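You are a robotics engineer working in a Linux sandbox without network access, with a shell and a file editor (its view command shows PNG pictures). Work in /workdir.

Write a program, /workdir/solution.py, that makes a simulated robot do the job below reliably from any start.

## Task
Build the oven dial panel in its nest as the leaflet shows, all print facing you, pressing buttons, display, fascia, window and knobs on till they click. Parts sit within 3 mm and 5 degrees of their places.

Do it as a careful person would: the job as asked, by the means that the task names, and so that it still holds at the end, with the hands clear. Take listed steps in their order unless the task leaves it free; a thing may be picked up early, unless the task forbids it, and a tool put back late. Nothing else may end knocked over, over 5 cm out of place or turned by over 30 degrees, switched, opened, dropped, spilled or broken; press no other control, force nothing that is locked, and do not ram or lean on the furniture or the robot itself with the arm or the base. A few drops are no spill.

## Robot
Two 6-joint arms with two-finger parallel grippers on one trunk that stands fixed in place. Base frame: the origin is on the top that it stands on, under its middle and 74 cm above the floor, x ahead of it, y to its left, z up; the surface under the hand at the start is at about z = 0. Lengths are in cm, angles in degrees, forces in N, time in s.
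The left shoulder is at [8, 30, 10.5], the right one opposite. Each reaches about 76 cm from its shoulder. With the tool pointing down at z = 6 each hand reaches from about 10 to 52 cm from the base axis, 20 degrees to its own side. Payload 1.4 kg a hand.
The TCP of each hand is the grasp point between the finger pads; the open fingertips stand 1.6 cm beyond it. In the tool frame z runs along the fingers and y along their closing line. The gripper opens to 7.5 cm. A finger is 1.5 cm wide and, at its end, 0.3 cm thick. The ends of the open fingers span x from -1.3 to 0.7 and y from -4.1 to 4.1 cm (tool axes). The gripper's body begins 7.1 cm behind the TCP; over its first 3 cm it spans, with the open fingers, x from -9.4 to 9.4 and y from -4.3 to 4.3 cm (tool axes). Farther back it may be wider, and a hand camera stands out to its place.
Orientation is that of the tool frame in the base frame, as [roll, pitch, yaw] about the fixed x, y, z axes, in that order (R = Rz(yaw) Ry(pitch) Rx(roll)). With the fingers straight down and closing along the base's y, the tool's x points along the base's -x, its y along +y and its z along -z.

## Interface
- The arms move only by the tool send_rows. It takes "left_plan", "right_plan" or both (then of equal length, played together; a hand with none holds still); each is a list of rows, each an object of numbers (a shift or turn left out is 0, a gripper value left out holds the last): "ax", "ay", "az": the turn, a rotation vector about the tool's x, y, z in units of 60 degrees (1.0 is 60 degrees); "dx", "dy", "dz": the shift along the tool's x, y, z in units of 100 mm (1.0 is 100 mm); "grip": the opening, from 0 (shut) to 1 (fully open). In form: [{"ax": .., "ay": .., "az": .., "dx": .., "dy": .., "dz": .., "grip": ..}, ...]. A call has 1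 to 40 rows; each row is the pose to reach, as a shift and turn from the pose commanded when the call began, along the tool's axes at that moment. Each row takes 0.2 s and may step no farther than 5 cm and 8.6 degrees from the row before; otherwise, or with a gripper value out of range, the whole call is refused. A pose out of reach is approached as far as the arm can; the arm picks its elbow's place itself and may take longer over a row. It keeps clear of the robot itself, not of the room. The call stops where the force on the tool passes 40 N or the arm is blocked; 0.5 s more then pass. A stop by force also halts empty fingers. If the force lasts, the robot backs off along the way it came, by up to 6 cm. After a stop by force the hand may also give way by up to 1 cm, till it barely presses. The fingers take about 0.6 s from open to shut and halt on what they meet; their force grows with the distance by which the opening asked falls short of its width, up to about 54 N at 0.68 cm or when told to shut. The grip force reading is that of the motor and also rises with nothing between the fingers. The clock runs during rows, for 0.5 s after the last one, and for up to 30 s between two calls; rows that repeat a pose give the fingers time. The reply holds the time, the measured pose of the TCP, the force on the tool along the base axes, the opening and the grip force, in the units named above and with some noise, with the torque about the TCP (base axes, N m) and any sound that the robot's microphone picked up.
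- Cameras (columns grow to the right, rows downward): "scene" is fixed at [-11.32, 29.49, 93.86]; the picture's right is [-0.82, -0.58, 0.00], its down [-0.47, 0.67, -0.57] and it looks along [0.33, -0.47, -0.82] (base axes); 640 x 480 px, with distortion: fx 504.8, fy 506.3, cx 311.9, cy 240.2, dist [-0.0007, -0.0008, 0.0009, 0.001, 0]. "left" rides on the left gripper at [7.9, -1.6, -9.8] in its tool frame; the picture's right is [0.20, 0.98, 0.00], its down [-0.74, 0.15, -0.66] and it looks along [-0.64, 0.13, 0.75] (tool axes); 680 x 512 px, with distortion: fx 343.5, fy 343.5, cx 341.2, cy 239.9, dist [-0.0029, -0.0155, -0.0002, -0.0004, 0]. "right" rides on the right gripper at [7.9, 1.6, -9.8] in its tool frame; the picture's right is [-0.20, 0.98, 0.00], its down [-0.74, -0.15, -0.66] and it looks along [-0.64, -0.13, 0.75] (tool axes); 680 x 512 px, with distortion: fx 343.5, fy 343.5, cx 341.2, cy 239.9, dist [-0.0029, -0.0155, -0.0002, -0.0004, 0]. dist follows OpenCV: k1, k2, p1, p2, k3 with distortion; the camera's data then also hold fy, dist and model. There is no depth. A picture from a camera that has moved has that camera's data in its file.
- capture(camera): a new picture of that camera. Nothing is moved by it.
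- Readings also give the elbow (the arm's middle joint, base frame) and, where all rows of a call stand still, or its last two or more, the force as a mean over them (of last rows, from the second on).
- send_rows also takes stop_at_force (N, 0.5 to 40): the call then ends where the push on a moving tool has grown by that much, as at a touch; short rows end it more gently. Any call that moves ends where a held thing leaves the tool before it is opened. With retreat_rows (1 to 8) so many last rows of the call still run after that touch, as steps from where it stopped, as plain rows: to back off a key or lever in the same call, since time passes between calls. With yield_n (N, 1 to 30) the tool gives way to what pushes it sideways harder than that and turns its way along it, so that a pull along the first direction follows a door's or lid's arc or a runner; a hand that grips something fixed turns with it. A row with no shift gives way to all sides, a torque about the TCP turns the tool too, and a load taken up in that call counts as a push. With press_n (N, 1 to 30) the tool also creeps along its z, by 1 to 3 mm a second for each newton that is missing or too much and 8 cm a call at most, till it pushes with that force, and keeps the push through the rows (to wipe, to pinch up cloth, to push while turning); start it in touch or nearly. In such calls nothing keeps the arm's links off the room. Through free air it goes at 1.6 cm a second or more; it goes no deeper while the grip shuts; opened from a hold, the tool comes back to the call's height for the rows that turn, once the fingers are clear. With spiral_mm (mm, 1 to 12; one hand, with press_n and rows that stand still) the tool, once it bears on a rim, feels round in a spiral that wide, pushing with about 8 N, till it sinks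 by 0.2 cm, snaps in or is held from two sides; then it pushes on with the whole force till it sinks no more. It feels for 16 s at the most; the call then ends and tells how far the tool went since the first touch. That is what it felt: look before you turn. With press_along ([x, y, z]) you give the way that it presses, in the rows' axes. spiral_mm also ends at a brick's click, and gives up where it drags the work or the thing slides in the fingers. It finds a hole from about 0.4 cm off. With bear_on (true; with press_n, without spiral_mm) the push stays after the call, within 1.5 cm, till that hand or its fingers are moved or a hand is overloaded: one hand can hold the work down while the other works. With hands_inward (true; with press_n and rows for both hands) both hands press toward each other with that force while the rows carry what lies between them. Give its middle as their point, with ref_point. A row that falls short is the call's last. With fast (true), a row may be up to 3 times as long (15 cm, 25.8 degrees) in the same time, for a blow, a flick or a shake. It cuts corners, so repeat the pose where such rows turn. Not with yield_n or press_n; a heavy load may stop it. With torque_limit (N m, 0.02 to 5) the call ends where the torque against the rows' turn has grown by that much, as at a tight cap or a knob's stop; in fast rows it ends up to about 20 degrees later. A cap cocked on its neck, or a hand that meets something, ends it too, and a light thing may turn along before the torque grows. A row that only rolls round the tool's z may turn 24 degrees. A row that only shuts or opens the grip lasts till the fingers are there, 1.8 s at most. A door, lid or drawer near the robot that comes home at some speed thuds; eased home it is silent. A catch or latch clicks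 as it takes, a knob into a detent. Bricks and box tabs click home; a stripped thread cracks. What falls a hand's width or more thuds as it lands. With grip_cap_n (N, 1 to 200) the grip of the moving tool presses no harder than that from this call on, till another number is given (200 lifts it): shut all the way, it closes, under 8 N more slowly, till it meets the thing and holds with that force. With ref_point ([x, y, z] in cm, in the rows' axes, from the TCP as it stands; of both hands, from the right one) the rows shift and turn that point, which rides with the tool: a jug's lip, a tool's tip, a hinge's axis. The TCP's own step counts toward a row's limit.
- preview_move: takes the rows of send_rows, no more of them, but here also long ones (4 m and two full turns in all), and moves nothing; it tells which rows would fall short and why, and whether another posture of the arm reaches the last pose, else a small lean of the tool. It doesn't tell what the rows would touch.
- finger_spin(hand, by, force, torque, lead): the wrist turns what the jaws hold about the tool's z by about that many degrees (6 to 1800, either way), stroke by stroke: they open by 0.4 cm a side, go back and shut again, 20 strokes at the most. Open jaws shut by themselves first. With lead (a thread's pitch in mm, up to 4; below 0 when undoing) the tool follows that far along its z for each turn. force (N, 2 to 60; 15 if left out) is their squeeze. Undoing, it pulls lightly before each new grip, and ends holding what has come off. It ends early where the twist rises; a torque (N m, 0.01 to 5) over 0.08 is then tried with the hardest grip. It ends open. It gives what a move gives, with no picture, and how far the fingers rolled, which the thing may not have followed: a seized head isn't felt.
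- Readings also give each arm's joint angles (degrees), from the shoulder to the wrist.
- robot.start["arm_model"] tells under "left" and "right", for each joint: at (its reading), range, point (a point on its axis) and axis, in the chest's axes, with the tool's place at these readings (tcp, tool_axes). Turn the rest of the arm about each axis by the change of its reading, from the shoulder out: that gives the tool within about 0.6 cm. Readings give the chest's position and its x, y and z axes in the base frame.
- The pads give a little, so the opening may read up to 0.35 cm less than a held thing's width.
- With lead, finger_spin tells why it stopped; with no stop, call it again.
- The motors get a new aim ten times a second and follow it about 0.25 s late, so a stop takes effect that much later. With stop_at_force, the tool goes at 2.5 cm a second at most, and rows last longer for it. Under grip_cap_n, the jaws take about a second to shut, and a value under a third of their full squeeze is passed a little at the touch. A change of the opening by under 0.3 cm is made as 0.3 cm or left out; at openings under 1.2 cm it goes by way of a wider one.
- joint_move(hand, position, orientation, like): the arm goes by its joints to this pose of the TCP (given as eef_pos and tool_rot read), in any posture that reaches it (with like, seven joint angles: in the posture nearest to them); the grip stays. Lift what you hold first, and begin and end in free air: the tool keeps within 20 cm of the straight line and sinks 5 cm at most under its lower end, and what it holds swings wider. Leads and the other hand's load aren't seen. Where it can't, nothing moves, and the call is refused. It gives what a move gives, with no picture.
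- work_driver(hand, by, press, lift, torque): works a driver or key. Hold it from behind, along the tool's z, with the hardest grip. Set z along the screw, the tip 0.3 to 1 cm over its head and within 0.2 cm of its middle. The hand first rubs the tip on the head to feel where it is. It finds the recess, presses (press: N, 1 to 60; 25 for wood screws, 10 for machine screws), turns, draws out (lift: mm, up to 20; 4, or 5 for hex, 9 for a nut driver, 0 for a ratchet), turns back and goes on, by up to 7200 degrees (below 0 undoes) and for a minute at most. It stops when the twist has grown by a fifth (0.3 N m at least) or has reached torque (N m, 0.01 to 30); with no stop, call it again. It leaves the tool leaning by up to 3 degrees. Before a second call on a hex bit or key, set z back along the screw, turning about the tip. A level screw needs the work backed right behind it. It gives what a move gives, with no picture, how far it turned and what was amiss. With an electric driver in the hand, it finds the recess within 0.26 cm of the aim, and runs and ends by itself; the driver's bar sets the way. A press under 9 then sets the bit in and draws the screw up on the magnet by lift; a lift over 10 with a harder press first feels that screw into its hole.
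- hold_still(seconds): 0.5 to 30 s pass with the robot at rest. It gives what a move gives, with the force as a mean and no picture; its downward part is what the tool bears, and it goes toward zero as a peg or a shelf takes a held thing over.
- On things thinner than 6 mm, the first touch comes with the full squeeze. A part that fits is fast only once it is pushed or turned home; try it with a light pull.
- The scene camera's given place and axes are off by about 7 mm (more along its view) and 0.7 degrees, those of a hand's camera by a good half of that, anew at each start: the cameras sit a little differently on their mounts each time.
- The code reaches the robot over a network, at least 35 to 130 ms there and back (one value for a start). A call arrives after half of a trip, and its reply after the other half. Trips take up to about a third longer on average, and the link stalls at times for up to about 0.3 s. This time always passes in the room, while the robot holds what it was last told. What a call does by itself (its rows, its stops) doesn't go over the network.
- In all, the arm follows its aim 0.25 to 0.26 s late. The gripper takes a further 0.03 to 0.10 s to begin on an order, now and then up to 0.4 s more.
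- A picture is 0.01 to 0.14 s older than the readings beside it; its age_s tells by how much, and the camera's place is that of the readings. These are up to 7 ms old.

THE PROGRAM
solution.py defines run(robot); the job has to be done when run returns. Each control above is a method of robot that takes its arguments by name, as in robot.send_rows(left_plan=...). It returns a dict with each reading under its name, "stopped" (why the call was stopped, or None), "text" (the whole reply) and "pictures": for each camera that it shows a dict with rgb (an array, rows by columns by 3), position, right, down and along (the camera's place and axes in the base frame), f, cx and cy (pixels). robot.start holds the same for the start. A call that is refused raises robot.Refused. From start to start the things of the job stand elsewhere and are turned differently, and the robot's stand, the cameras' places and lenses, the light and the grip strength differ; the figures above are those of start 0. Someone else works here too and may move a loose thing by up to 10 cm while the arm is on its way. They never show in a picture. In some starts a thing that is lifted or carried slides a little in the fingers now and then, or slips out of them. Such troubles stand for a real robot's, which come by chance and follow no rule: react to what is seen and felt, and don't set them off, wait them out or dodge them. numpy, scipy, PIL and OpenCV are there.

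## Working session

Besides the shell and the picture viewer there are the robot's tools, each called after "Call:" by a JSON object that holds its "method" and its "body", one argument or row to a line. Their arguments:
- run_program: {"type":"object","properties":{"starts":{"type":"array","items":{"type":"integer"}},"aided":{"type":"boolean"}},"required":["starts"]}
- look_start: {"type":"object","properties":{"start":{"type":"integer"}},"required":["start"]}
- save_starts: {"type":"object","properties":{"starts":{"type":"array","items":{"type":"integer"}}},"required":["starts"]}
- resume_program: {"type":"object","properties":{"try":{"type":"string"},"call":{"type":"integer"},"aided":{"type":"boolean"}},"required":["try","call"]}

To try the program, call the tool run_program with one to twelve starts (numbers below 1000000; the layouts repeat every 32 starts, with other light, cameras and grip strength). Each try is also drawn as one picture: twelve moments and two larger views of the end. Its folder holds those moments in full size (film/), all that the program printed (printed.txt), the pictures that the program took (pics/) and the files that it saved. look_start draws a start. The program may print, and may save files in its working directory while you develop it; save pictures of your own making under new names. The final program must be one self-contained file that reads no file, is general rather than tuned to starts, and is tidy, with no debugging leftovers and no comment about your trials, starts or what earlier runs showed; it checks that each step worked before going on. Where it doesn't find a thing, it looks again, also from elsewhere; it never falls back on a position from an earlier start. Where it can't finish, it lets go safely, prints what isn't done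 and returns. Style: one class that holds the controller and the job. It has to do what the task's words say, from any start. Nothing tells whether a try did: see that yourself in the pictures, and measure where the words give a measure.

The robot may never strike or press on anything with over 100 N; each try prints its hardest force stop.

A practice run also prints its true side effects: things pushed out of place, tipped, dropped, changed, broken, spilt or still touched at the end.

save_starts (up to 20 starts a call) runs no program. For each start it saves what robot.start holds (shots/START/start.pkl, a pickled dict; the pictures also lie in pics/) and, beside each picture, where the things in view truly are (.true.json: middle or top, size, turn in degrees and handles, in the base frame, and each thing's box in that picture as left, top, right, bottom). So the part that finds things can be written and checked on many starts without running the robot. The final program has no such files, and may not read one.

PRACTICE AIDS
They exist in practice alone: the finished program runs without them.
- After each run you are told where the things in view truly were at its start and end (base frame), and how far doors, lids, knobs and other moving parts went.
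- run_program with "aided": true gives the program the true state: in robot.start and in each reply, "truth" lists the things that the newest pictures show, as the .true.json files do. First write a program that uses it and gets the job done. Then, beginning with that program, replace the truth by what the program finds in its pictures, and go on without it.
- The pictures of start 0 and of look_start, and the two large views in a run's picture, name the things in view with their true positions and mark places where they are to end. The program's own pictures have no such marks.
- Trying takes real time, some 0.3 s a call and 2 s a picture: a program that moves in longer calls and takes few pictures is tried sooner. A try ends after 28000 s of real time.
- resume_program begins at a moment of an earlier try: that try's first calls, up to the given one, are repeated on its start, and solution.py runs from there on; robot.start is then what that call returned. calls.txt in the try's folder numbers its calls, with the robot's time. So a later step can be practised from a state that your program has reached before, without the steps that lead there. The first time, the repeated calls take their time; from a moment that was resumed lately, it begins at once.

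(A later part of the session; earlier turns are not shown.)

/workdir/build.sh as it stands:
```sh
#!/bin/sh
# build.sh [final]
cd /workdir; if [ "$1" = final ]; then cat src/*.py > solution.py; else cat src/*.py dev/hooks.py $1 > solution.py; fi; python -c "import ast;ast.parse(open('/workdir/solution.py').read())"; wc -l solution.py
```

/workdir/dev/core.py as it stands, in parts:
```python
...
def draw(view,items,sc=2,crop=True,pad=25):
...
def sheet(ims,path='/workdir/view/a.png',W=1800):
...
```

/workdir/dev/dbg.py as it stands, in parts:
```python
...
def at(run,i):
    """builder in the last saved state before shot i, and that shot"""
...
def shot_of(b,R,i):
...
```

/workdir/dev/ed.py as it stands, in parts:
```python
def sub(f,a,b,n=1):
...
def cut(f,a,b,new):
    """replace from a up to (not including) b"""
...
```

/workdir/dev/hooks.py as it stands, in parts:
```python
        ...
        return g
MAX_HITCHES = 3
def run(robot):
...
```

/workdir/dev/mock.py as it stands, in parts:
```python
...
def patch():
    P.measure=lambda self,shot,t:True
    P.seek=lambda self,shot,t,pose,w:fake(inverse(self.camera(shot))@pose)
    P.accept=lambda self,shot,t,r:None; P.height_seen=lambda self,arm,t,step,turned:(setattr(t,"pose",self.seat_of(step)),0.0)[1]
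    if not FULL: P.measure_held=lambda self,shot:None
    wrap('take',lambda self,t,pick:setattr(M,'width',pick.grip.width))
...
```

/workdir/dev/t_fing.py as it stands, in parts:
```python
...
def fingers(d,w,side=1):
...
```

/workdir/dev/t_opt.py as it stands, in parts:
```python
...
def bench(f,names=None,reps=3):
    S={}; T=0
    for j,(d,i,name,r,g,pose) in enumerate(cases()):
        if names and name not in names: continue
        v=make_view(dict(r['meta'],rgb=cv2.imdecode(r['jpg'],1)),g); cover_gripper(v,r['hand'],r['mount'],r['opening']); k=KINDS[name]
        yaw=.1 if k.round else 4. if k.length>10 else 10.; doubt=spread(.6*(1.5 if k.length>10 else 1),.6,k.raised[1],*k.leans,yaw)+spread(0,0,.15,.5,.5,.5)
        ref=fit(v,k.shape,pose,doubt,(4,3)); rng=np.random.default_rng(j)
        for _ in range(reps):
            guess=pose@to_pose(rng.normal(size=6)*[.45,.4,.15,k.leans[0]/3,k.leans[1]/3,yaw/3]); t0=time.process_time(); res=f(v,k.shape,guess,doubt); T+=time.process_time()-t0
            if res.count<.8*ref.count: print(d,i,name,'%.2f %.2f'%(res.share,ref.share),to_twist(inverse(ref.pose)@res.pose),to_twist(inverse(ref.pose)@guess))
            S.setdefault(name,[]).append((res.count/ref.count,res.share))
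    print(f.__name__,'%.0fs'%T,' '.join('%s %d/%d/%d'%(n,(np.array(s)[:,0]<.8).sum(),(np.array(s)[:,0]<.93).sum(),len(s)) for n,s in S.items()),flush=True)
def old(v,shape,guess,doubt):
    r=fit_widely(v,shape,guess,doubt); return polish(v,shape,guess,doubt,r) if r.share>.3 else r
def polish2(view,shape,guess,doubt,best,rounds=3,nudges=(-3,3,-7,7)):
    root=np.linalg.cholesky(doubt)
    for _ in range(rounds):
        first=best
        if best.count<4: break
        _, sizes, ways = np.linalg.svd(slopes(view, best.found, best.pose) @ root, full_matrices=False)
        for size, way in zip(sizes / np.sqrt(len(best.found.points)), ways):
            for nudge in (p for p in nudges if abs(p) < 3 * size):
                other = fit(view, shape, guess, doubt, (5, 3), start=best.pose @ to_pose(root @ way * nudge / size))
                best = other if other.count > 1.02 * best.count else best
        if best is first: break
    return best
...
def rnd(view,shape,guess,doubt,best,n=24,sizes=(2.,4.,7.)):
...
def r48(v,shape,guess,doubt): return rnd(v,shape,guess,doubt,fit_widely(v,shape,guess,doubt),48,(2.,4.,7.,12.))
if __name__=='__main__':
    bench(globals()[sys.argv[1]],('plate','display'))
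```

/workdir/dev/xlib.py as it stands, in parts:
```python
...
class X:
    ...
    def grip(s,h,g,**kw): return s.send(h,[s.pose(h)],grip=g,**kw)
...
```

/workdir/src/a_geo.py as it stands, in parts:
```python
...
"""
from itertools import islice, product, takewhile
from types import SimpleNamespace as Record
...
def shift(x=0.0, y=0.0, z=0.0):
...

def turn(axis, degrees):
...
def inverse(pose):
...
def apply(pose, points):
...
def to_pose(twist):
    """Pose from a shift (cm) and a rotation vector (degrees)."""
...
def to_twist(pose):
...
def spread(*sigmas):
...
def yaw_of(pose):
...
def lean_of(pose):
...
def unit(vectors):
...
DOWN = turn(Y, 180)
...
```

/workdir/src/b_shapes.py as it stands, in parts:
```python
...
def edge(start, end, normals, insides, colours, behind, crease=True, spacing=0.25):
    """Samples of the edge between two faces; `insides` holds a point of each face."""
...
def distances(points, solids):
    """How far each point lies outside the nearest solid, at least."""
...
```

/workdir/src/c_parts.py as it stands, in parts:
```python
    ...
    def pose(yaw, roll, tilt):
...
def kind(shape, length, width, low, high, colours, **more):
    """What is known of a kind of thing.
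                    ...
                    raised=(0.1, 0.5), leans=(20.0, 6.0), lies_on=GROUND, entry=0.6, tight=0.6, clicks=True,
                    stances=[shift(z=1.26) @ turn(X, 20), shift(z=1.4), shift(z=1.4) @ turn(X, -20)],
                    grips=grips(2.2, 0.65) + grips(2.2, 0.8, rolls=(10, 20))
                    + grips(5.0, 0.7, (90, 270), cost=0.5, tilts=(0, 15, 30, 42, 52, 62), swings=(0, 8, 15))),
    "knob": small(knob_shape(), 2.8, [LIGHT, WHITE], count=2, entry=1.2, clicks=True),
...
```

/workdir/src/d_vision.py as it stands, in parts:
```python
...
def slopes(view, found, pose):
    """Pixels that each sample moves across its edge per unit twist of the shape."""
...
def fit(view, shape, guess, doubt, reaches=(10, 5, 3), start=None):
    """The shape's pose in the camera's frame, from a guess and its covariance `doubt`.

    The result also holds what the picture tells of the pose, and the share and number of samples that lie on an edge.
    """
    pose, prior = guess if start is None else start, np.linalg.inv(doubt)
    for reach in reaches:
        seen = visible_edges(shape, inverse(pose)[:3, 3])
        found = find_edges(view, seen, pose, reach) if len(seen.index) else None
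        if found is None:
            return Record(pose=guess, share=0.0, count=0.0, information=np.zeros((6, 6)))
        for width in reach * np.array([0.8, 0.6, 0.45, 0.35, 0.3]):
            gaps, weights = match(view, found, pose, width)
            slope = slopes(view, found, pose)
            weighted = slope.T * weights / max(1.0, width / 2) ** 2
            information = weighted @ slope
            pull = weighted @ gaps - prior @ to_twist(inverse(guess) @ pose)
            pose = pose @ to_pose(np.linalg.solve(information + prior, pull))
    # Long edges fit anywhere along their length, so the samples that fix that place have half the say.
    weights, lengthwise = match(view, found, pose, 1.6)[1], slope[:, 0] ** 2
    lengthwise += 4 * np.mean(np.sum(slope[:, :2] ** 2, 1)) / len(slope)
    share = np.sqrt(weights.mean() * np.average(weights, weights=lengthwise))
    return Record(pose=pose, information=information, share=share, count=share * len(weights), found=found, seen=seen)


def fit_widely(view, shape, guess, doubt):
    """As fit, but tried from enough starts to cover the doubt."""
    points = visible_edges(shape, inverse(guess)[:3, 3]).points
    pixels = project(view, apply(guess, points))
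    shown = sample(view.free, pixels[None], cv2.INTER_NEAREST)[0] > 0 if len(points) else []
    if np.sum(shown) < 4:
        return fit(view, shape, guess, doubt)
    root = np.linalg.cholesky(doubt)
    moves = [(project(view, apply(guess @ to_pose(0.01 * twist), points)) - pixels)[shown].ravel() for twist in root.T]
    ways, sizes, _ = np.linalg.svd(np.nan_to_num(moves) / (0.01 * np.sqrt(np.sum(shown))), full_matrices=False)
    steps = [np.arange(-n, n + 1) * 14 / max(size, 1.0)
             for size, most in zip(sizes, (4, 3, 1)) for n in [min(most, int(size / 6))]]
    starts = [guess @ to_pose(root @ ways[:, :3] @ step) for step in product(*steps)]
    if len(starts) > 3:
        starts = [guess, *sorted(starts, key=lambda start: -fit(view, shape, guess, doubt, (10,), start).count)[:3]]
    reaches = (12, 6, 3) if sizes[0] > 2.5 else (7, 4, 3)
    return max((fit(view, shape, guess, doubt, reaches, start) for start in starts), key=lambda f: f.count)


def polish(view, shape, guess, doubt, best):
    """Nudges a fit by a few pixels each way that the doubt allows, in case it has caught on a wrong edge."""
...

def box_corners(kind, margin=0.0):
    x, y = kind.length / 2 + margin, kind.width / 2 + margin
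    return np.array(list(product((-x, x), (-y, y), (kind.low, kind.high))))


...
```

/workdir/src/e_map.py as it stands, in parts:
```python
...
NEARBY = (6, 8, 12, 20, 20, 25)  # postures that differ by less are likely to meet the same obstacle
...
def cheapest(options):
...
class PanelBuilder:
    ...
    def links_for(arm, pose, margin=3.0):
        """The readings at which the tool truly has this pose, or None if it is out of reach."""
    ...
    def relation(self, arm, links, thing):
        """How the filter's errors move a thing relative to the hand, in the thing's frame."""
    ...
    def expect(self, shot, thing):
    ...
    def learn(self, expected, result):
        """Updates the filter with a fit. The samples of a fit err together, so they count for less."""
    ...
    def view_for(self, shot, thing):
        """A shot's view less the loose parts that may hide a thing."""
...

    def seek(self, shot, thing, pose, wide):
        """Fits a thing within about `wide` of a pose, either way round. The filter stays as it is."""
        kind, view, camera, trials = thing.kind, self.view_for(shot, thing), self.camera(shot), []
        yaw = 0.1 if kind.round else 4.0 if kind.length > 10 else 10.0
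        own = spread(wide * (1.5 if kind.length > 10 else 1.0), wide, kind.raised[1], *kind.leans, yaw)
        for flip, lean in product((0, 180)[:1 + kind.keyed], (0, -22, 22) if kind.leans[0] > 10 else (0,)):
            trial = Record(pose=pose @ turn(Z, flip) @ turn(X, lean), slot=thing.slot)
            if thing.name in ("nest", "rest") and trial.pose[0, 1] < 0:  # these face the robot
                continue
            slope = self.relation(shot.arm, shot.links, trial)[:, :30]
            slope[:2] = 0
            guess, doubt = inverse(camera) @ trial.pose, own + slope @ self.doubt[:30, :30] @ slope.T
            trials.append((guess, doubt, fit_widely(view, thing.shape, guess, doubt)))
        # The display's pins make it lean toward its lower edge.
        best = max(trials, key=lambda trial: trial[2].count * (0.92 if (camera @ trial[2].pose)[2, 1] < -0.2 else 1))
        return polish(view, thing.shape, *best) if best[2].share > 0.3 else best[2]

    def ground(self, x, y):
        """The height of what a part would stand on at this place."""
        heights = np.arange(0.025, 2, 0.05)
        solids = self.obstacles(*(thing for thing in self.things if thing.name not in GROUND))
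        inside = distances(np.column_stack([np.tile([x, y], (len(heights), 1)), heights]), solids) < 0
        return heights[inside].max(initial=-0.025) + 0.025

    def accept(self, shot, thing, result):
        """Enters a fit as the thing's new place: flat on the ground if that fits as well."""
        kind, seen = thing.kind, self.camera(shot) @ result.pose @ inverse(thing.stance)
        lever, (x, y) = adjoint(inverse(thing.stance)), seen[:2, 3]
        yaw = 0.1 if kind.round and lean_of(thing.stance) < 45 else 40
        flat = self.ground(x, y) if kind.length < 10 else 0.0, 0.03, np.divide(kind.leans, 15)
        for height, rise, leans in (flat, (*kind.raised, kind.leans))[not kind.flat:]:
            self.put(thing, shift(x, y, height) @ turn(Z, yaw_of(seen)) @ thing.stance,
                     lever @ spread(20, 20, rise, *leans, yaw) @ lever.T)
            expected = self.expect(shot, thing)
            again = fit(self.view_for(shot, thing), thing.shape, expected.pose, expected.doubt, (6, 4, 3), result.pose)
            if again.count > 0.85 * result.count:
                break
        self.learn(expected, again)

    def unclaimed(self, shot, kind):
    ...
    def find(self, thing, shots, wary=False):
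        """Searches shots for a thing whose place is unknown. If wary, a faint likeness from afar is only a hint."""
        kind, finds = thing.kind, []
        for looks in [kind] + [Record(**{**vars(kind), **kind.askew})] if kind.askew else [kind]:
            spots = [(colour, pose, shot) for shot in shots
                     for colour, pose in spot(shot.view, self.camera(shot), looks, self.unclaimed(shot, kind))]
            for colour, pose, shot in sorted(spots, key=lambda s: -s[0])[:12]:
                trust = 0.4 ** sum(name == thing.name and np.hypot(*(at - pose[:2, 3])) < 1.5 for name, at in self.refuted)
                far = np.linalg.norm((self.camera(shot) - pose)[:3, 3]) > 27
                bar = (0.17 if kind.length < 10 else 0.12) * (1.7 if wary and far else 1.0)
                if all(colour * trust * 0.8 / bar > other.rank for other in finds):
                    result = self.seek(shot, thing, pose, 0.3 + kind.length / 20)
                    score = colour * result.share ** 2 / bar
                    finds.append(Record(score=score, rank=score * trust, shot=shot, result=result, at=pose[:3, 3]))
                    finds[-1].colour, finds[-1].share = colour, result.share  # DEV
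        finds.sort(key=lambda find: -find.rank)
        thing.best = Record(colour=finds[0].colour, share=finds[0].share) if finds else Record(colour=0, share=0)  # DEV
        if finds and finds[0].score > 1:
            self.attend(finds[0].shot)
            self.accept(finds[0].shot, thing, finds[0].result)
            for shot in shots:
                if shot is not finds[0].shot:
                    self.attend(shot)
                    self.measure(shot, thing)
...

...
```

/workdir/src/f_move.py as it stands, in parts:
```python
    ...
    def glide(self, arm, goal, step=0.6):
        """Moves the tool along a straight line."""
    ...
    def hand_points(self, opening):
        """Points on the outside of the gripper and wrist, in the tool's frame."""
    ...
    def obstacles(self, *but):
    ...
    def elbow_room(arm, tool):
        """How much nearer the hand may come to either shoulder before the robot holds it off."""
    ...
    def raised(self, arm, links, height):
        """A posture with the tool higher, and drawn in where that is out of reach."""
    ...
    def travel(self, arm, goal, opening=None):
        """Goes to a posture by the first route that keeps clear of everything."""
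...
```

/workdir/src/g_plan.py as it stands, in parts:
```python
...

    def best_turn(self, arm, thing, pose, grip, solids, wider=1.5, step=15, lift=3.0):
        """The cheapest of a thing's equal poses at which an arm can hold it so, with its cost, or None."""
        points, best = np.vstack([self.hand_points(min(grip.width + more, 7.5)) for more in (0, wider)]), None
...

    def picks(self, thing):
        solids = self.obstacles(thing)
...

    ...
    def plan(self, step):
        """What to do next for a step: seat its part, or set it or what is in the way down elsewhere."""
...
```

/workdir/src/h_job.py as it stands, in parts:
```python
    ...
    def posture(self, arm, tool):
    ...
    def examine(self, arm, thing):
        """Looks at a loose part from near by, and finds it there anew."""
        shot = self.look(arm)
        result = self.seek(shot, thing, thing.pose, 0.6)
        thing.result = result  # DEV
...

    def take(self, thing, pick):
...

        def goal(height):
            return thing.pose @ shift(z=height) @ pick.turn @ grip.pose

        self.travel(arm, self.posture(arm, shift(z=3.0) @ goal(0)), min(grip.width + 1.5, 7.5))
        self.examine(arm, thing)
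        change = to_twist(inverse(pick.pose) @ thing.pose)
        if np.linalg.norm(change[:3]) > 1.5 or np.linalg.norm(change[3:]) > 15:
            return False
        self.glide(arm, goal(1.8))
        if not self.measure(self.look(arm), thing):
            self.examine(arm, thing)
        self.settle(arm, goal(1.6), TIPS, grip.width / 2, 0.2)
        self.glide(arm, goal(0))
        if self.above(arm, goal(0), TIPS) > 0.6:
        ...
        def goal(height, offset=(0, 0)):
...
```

```bash
cd /workdir/dev; python - <<'E'
s=open('t_opt.py').read()
s=s.replace("if __name__",'''def rnd2(view,shape,guess,doubt,best,sizes,rep):
    chance=np.random.default_rng(0); first=best
    for _,size,back in product(range(rep),sizes,(0,1)):
        if best.count<4 or best.share>.78: break
        slope=slopes(view,best.found,best.pose); cov=np.linalg.inv(np.linalg.inv(doubt)+slope.T@slope/len(slope)/size**2*3)
        tw=np.linalg.cholesky(cov)@chance.normal(size=6); start=best.pose@to_pose(tw)
        if back:  # turned as guessed
            start=best.pose@to_pose(tw+to_twist(inverse(best.pose)@guess)*[0,0,1,1,1,1]*chance.uniform(0,1))
        other=fit(view,shape,guess,doubt,(max(4,round(size*1.2)),3),start)
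        best=other if other.count>1.02*best.count else best
    return best
def q1(v,shape,guess,doubt): return rnd2(v,shape,guess,doubt,fit_widely(v,shape,guess,doubt),(3.,6.,12.),8)
def q2(v,shape,guess,doubt): return rnd(v,shape,guess,doubt,old(v,shape,guess,doubt),30,(4.,7.,14.))
if __name__''')
open('t_opt.py','w').write(s)
E
export OMP_NUM_THREADS=1 OPENBLAS_NUM_THREADS=1; python t_opt.py q1 > /tmp/a.txt & python t_opt.py q2; wait; cat /tmp/a.txt
```

```text
017_start56 81 display 0.54 0.82 [-0.84 -0.03 -0.18 -0.36 -7.44  1.17] [ 0.1  -0.21 -0.23 -4.47  1.39  1.81]
q2 59s plate 0/3/75 display 1/6/51
q1 60s plate 0/0/75 display 0/5/51
```

```bash
cd /workdir; grep -v TEXT runs/017_start56/log.txt | sed -n 3,40p | cut -c1-170
```

```text
STEP plate [0. 0. 0.] call 26 clock 81.3 real 156 cpu 51
  take plate [14.44  2.93 -0.02] right tilt 0 w 5.8 cost 0.0 q [77. 28. 95. 58. -1.  8.] call 26
      #11 nest s0.85 n199 True moved [-0.08 -0.06  0.13 -0.66  0.51  0.  ]
      #11 accept plate s0.52 n117 [14.86  3.34 -0.06] yaw -93.5 lean 0.0
      #12 nest s0.63 n117 True moved [-0.06  0.02  0.11 -0.54  0.19 -0.12]
      #12 plate s0.53 n118 True moved [-0.09  0.01 -0.2   0.14 -0.01 -0.01]
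    settle 1 calls [-0.05 -0.08  0.01] [-0.26 -0.11  0.03]
    settle 8 calls [-0.02  0.23  0.53] [ 0.2   0.67 -0.13]
    taken: w 5.73 off [ 0.17 -0.   -0.51  0.    0.13  0.  ]
  seat plate q [52. 25. 97. 59. -1. 36.] call 43
      #13 held plate s0.48 n94 | s0.77 n137 SLID [ 0.77  0.    0.75  0.05 -0.11  0.41] w 5.73
      #13 nest s0.78 n78 True moved [ 0.16 -0.3   0.3  -0.46 -0.13 -0.06]
      #14 held plate s0.77 n135 | s0.77 n135 vs taken [ 0.01 -0.    0.   -0.04  0.05 -0.01] w 5.73
      #14 nest s0.66 n97 True moved [-0.15  0.06  0.26  0.08  0.4  -0.3 ]
    settle 2 calls [0.01 0.   0.02] [ 0.5  -0.46  0.06]
      #15 held plate s0.80 n140 | s0.80 n140 vs taken [ 0.   -0.    0.   -0.04  0.06  0.01] w 5.73
      #15 nest s0.72 n111 True moved [-0.05  0.06  0.05  0.05  0.17 -0.03]
    settle 0 calls [-0.04 -0.04 -0.02] [ 0.34 -0.37  0.09]
      stage 1.25 [-0.12 -0.14  0.85] F [-1.6, -2.2, -0.3]
      stage 0.95 [-0.06 -0.05  0.9 ] F [3.2, 3.3, -1.5]
      stage 0.35 [-0.03 -0.02  0.28] F [1.1, 0.2, 1.3]
      stage -0.10 [-0.06 -0.04 -0.13] F [0.2, 0.9, 1.3]
    lower: left -0.13 [-0.06 -0.04 -0.13] [-0.21  0.19 -0.05] F [0.2, 0.9, 1.3]
    push 6 [-0.11 -0.05 -0.16  0.05  0.44  0.05] F [0.2, 1.0, 8.5]
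    eased [-0.06 -0.02 -0.12] F [-0.4, 1.0, 0.3]
      #16 nest s0.71 n216 True moved [ 0.01 -0.01  0.06 -0.38  0.09  0.04]
      #16 at seat plate s0.65 n140
    height seen -0.14
    SEATED plate [-0.05 -0.01 -0.14 -0.62  0.1   0.02]
STEP spacer [-10.    1.4   2.1] call 61 clock 139.0 real 236 cpu 53
  take spacer [ 26.2  -37.78   2.2 ] right tilt 0 w 1.2 cost 0.0 q [-20.   3. 124.  54.  -0.   3.] call 61
      #17 accept spacer s0.65 n42 [ 26.43 -37.83   2.2 ] yaw 0.0 lean 0.0
      #18 spacer s0.58 n37 True moved [ 0.01 -0.   -0.02 -0.01 -0.09 -0.  ]
    settle 0 calls [0.   0.   0.21] [-0.14  0.01  0.18]
    settle 1 calls [ 0.01 -0.    0.03] [-0.2  -0.17 -0.42]
    taken: w 1.01 off [-0.07  0.   -0.01  0.    0.32  0.  ]
  seat spacer q [ 50.  42.  68.  72.  -1. -52.] call 69
      #19 held spacer s0.57 n13 | s0.55 n12 vs taken [ 0.01  0.    0.01 -0.   -1.29 -0.  ] w 1.01
```

```bash
cd /workdir/dev; python - <<'E'
from ed import *
cut('d','def polish','def box_corners','''def polish(view, shape, guess, doubt, best, effort):
    """Refits from random poses near a poor fit, half of them turned back toward the guess, to leave wrong edges."""
    chance, prior = np.random.default_rng(0), np.linalg.inv(doubt)
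    for tries, (pixels, back) in enumerate(cycle(product((3, 6, 12), (0, 1)))):
        if best.share < 0.2 or tries >= effort * (0.8 - best.share):
            return best
        slope = slopes(view, best.found, best.pose)
        leverage = slope.T @ slope / len(slope)
        if pixels < 3 * np.sqrt(np.trace(leverage @ doubt)):
            twist = np.linalg.cholesky(np.linalg.inv(prior + 3 * leverage / pixels ** 2)) @ chance.normal(size=6)
            twist[2:] += back * chance.uniform() * to_twist(inverse(best.pose) @ guess)[2:]
            other = fit(view, shape, guess, doubt, (pixels + 1, 3), best.pose @ to_pose(twist))
            best = other if other.count > 1.02 * best.count else best


def fit_well(view, shape, guess, doubt):
    return polish(view, shape, guess, doubt, fit_widely(view, shape, guess, doubt), 80)


''')
sub('a','from itertools import islice,','from itertools import cycle, islice,')
sub('e','def seek(self, shot, thing, pose, wide):','def seek(self, shot, thing, pose, wide, effort):')
sub('e','return polish(view, thing.shape, *best) if best[2].share > 0.3 else best[2]','return polish(view, thing.shape, *best, effort)')
sub('e','self.seek(shot, thing, pose, 0.3 + kind.length / 20)','self.seek(shot, thing, pose, 0.3 + kind.length / 20, 30 if far else 100)')
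sub('h','self.seek(shot, thing, thing.pose, 0.6)','self.seek(shot, thing, thing.pose, 0.6, 240)')
cut('g','    def best_turn','    def picks','''    def hold_cost(self, arm, tool, points, solids, lift):
        """What speaks against a pose of the tool, or None if the arm can't come down to it."""
        links, above = self.links_for(arm, tool), self.links_for(arm, shift(z=lift) @ tool)
        if links is None or above is None:
            return None
        room, lowest = self.elbow_room(arm, tool), apply(tool, points)[:, 2].min()
        gap = min(distances(apply(shift(z=up) @ tool, points), solids).min() for up in (0, 1.5, 3))
        if gap < 0.03 or lowest < -0.25 or room < 0:
            return None
        barred = sum(np.all(abs(q - some) < NEARBY) for q in arm.barred for some in (links, above))
        return (3 * max(0, 0.5 - gap) + 4 * max(0, 0.1 - lowest) + max(0, 55 - links[2]) / 20
                + max(0, links[2] - 130) / 15 + max(0, abs(links[5]) - 100) / 15 + abs(links[5]) / 400
                + (lean_of(tool @ DOWN) / 40) ** 2 + max(0, 2.5 - room) / 2 + 5 * barred)

    def best_turn(self, arm, thing, pose, grip, solids, wider=1.5, step=15, lift=3.0):
        """The cheapest of a thing's equal poses at which an arm can hold it so, with its cost, or None."""
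        points = np.vstack([self.hand_points(min(grip.width + more, 7.5)) for more in (0, wider)])
        turns = [turn(Z, yaw) for yaw in range(0, 360, step if thing.kind.round else 360 if thing.kind.keyed else 180)]
        costs = (self.hold_cost(arm, pose @ turned @ grip.pose, points, solids, lift) for turned in turns)
        return cheapest(Record(arm=arm, grip=grip, pose=pose, turn=turned, cost=cost)
                        for turned, cost in zip(turns, costs) if cost is not None)

''')
cut('h','        def goal(height):\n            return thing.pose','        self.glide(arm, goal(1.8))','''        def goal(height):
            """The grip, drawn up between the fingers."""
            closing = (thing.pose @ pick.turn @ grip.shut)[:3, 1]
            return shift(*(height * unit(Z - closing[2] * closing))) @ thing.pose @ pick.turn @ grip.pose

        opening = min(grip.width + 1.5, 7.5)
        self.travel(arm, self.posture(arm, shift(z=3.0) @ goal(0)), opening)
        self.examine(arm, thing)
        change = to_twist(inverse(pick.pose) @ thing.pose)
        if (np.linalg.norm(change[:3]) > 1.5 or np.linalg.norm(change[3:]) > 15
                or self.hold_cost(arm, goal(0), self.hand_points(opening - 0.5), self.obstacles(thing), 2.0) is None):
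            return False
''')
sub('c','stances=[shift(z=1.26) @ turn(X, 20), shift(z=1.4), shift(z=1.4) @ turn(X, -20)],','stances=[shift(z=z) @ turn(X, lean) for z, lean in ((1.26, 20), (1.4, 0), (1.4, 35), (1.6, -20))],')
sub('c','tilts=(0, 15, 30, 42, 52, 62)','tilts=(0, 15, 30, 42, 52, 62, 72)')
E
sed -i 's/P.seek=lambda self,shot,t,pose,w:/P.seek=lambda self,shot,t,pose,w,e:/' mock.py; sed -i 's/^MAX_HITCHES = 3/MAX_HITCHES = 4/' hooks.py; cd ..; ./build.sh; cd dev; export OMP_NUM_THREADS=1 OPENBLAS_NUM_THREADS=1; (python t_sv.py 10 017_start39 017_start33 017_start34 013_start12 > /tmp/a.txt 2>&1 &) ; cat > t_a.py <<'E'
exec(open('dbg.py').read())
b,R=at('017_start33',92); s=shot_of(b,R,92); t=b.named['display']; b.shoot=lambda arm:s; b.examine(s.arm,t); print(t.result.share,t.pose[:3,3],lean_of(t.pose))
picks=b.picks(t); print([(p.grip.tilt,round(p.grip.skew),round(p.cost,1)) for p in picks]); way=b.plan(b.steps[0]); print(way.pick.grip.tilt,way.cost,way.place.pose[:3,3],lean_of(way.place.pose))
b,R=at('017_start56',11); s=shot_of(b,R,11); t=b.named['plate']; b.shoot=lambda arm:s; b.examine(s.arm,t); print(t.result.share,t.pose[:3,3],lean_of(t.pose))
E
python t_a.py; python mock.py 0 7 24 26 11; sleep 150; cat /tmp/a.txt
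```

```text
1764 solution.py
0.684374869619007 [44.81 69.43  1.26] 35.56957700599981
[(72, 0, np.float64(1.7)), (62, 0, np.float64(1.8)), (62, 8, np.float64(1.7)), (72, 8, np.float64(2.0)), (72, 8, np.float64(2.2)), (62, 15, np.float64(1.7)), (72, 15, np.float64(2.3))]
62 12.22947576363376 [40.48 33.44  1.6 ] 19.999999999999993
0.7110733398225514 [14.81  2.8   0.01] 0.003792587852790092
0 calls 437 t 6 [] relays ['board', 'display', 'window'] max cost 1.4
7 calls 489 t 8 [] relays ['display', 'board', 'yellow', 'fascia', 'knob'] max cost 1.8
24 calls 436 t 11 ['tight -0.6', 'tight -0.0'] relays ['display', 'fascia'] max cost 1.7
26 calls 444 t 10 ['tight -0.4'] relays ['display', 'plate', 'fascia'] max cost 2.4
11 calls 444 t 13 [] relays ['board', 'display', 'fascia'] max cost 1.3
start39 45s dis c74 s75 err 0.3; kno? c67 s66 err 0.1; whi? c68 s62 err 0.3
start33 45s res? c57 s53 err -1.0[39. 59.]; boa? c52 s62 err 0.2; window MISSING c38 s28 hint [[26.0, -20.0], [33.0, -20.0], [19.0, -1.0]] err 77.1; dis c79 s64 err -1.0[45. 69.]; kno? c65 s59 err 0.2; kno? c57 s60 err 0.1
start34 47s dis? c76 s54 err -1.0[57. 56.]; kno? c65 s67 err 0.1; kno? c74 s55 err 0.1; whi? c65 s62 err 0.1
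start12 47s dis c90 s85 err -1.0[27. 62.]; kno? c73 s57 err 0.2; kno? c76 s55 err 0.1; whi? c61 s60 err 0.4; spa? c83 s57 err 0.1
```

```bash
cd /workdir/dev; cat > t_a.py <<'E'
exec(open('dbg.py').read())
ims=[]
for i in (92,106,120):
  b,R=at('017_start33',i); s=shot_of(b,R,i); t=b.named['display']; b.shoot=lambda arm:s; print(yaw_of(t.pose),t.pose[2,:3]); p0=t.pose
  b.examine(s.arm,t); print(t.result.share,t.result.count,t.pose[:3,3],lean_of(t.pose),yaw_of(t.pose),t.pose[2,:3]); ims.append(draw(s.view,[(t.shape,t.result.pose)],4))
sheet(ims)
E
python t_a.py
```

```text
99.74524026062 [0.01 0.58 0.82]
0.684374869619007 67.06873722266268 [44.81 69.43  1.26] 35.56957700599981 -80.93010378305077 [ 0.   -0.58  0.81]
99.69128348926426 [0.01 0.57 0.82]
0.7021223219426862 75.12708844786742 [44.73 69.54  1.37] 35.25541506883445 -81.76969245341859 [ 0.02 -0.58  0.82]
99.74723294765519 [0.01 0.57 0.82]
0.8572842698572225 68.5827415885778 [44.85 69.53  1.19] 41.43979076642145 100.26997955460057 [0.01 0.66 0.75]
```

View /workdir/view/a.png

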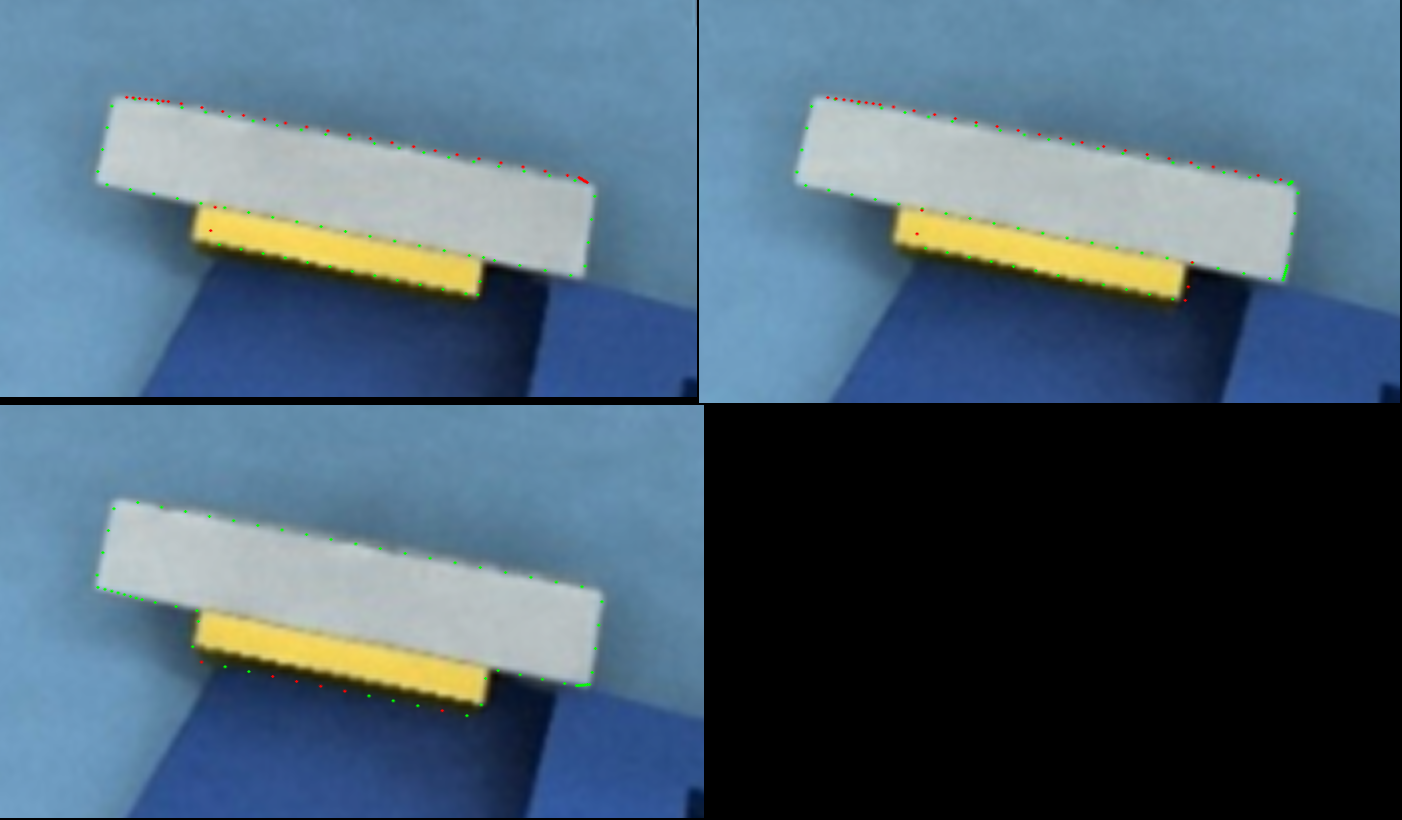

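```bash
cd /workdir/dev; python - <<'E'
from ed import *
sub('d','share=0.0, count=0.0, information','share=0.0, count=0.0, merit=0.0, information')
sub('d','''    return Record(pose=pose, information=information, share=share, count=share * len(weights), found=found, seen=seen)''','''    return Record(pose=pose, information=information, share=share, count=share * len(weights),
                  merit=share ** 2 * len(weights), found=found)''')
sub('d','(10,), start).count)','(10,), start).merit)')
sub('d','key=lambda f: f.count)','key=lambda f: f.merit)')
sub('d','other.count > 1.02 * best.count','other.merit > 1.04 * best.merit')
sub('e','trial[2].count * (0.92 if','trial[2].merit * (0.8 if')
E
cd ..; ./build.sh; cd dev; python t_a.py; python - <<'E'
s=open('t_opt.py').read()
s=s.replace("if __name__",'''def now(v,shape,guess,doubt): return polish(v,shape,guess,doubt,fit_widely(v,shape,guess,doubt),240)
if __name__''').replace("res.count/ref.count","res.share/ref.share").replace("res.count<.8*ref.count","res.share<.85*ref.share")
open('t_opt.py','w').write(s)
E
python t_opt.py now
```

```text
1765 solution.py
99.74524026062 [0.01 0.58 0.82]
0.8801606613766655 58.09060365085992 [44.79 69.42  1.16] 41.37733702334194 99.1749489293169 [-0.    0.66  0.75]
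99.69128348926426 [0.01 0.57 0.82]
0.8353139639791526 65.98980315435305 [44.77 69.58  1.22] 40.774154201968116 -80.06168267242494 [-0.01 -0.65  0.76]
99.74723294765519 [0.01 0.57 0.82]
0.8572842698572225 68.5827415885778 [44.85 69.53  1.19] 41.43979076642145 100.26997955460057 [0.01 0.66 0.75]
013_start29 25 plate 0.61 0.72 [-0.4   0.23 -0.55  1.32  2.58  1.2 ] [-0.65 -0.38  0.04  0.05  0.24  1.06]
013_start29 25 plate 0.61 0.72 [-0.42  0.24 -0.58  1.9   2.65  1.2 ] [-0.65  0.41 -0.1   1.79  0.31 -0.73]
now 46s plate 0/3/75 display 0/0/51
```

```bash
cd /workdir/dev; python - <<'E'
from ed import *
cut('e','    def seek(','    def ground(','''    def seek(self, shot, thing, pose, wide, effort):
        """Fits a thing within about `wide` of a pose, either way round. The filter stays as it is."""
        kind, view, camera, results = thing.kind, self.view_for(shot, thing), self.camera(shot), []
        yaw = 0.1 if kind.round else 4.0 if kind.length > 10 else 10.0
        own = spread(wide * (1.5 if kind.length > 10 else 1.0), wide, kind.raised[1], *kind.leans, yaw)
        for flip in (0, 180)[:1 + kind.keyed]:
            trial = Record(pose=pose @ turn(Z, flip), slot=thing.slot)
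            if thing.name in ("nest", "rest") and trial.pose[0, 1] < 0:  # these face the robot
                continue
            slope = self.relation(shot.arm, shot.links, trial)[:, :30]
            slope[:2] = 0
            guess, doubt = inverse(camera) @ trial.pose, own + slope @ self.doubt[:30, :30] @ slope.T
            fits = [fit_widely(view, thing.shape, guess @ turn(X, lean), doubt)
                    for lean in ((0, -22, 22) if kind.leans[0] > 10 else (0,))]
            results.append(polish(view, thing.shape, guess, doubt, max(fits, key=lambda f: f.merit), effort))
        # The display's pins make it lean toward its lower edge.
        return max(results, key=lambda result: result.merit * (0.8 if (camera @ result.pose)[2, 1] < -0.2 else 1))

''')
cut('e','            expected = self.expect(shot, thing)\n            again = fit(','        self.learn(expected, again)','''            expected = self.expect(shot, thing)
            task = self.view_for(shot, thing), thing.shape, expected.pose, expected.doubt
            again = polish(*task, fit(*task, (6, 4, 3), result.pose), 50)
            if again.merit > 0.72 * result.merit:
                break
''')
E
cd ..; ./build.sh; cd dev; python t_a.py; python mock.py 0 7
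```

```text
1767 solution.py
99.74524026062 [0.01 0.58 0.82]
0.8852504736559651 69.93478741882124 [44.79 69.42  1.15] 41.76179354445704 99.14432112183123 [-0.    0.67  0.75]
99.69128348926426 [0.01 0.57 0.82]
0.8353139639791526 65.98980315435305 [44.77 69.58  1.22] 40.774154201968116 -80.06168267242494 [-0.01 -0.65  0.76]
99.74723294765519 [0.01 0.57 0.82]
0.8150066651480308 64.38552654669444 [44.84 69.53  1.21] 40.51727338520432 -79.63171379196687 [-0.01 -0.65  0.76]
0 calls 437 t 5 [] relays ['board', 'display', 'window'] max cost 1.4
7 calls 489 t 7 [] relays ['display', 'board', 'yellow', 'fascia', 'knob'] max cost 1.8
```

```bash
cd /workdir && ls && wc -l src/*.py dev/hooks.py
```

```text
build.sh
dev
pics
runs
shots
solution.py
src
src_old
src_v1
start0
view
  129 src/a_geo.py
  133 src/b_shapes.py
  186 src/c_parts.py
  247 src/d_vision.py
  279 src/e_map.py
  216 src/f_move.py
  210 src/g_plan.py
  257 src/h_job.py
  110 dev/hooks.py
 1767 total
```

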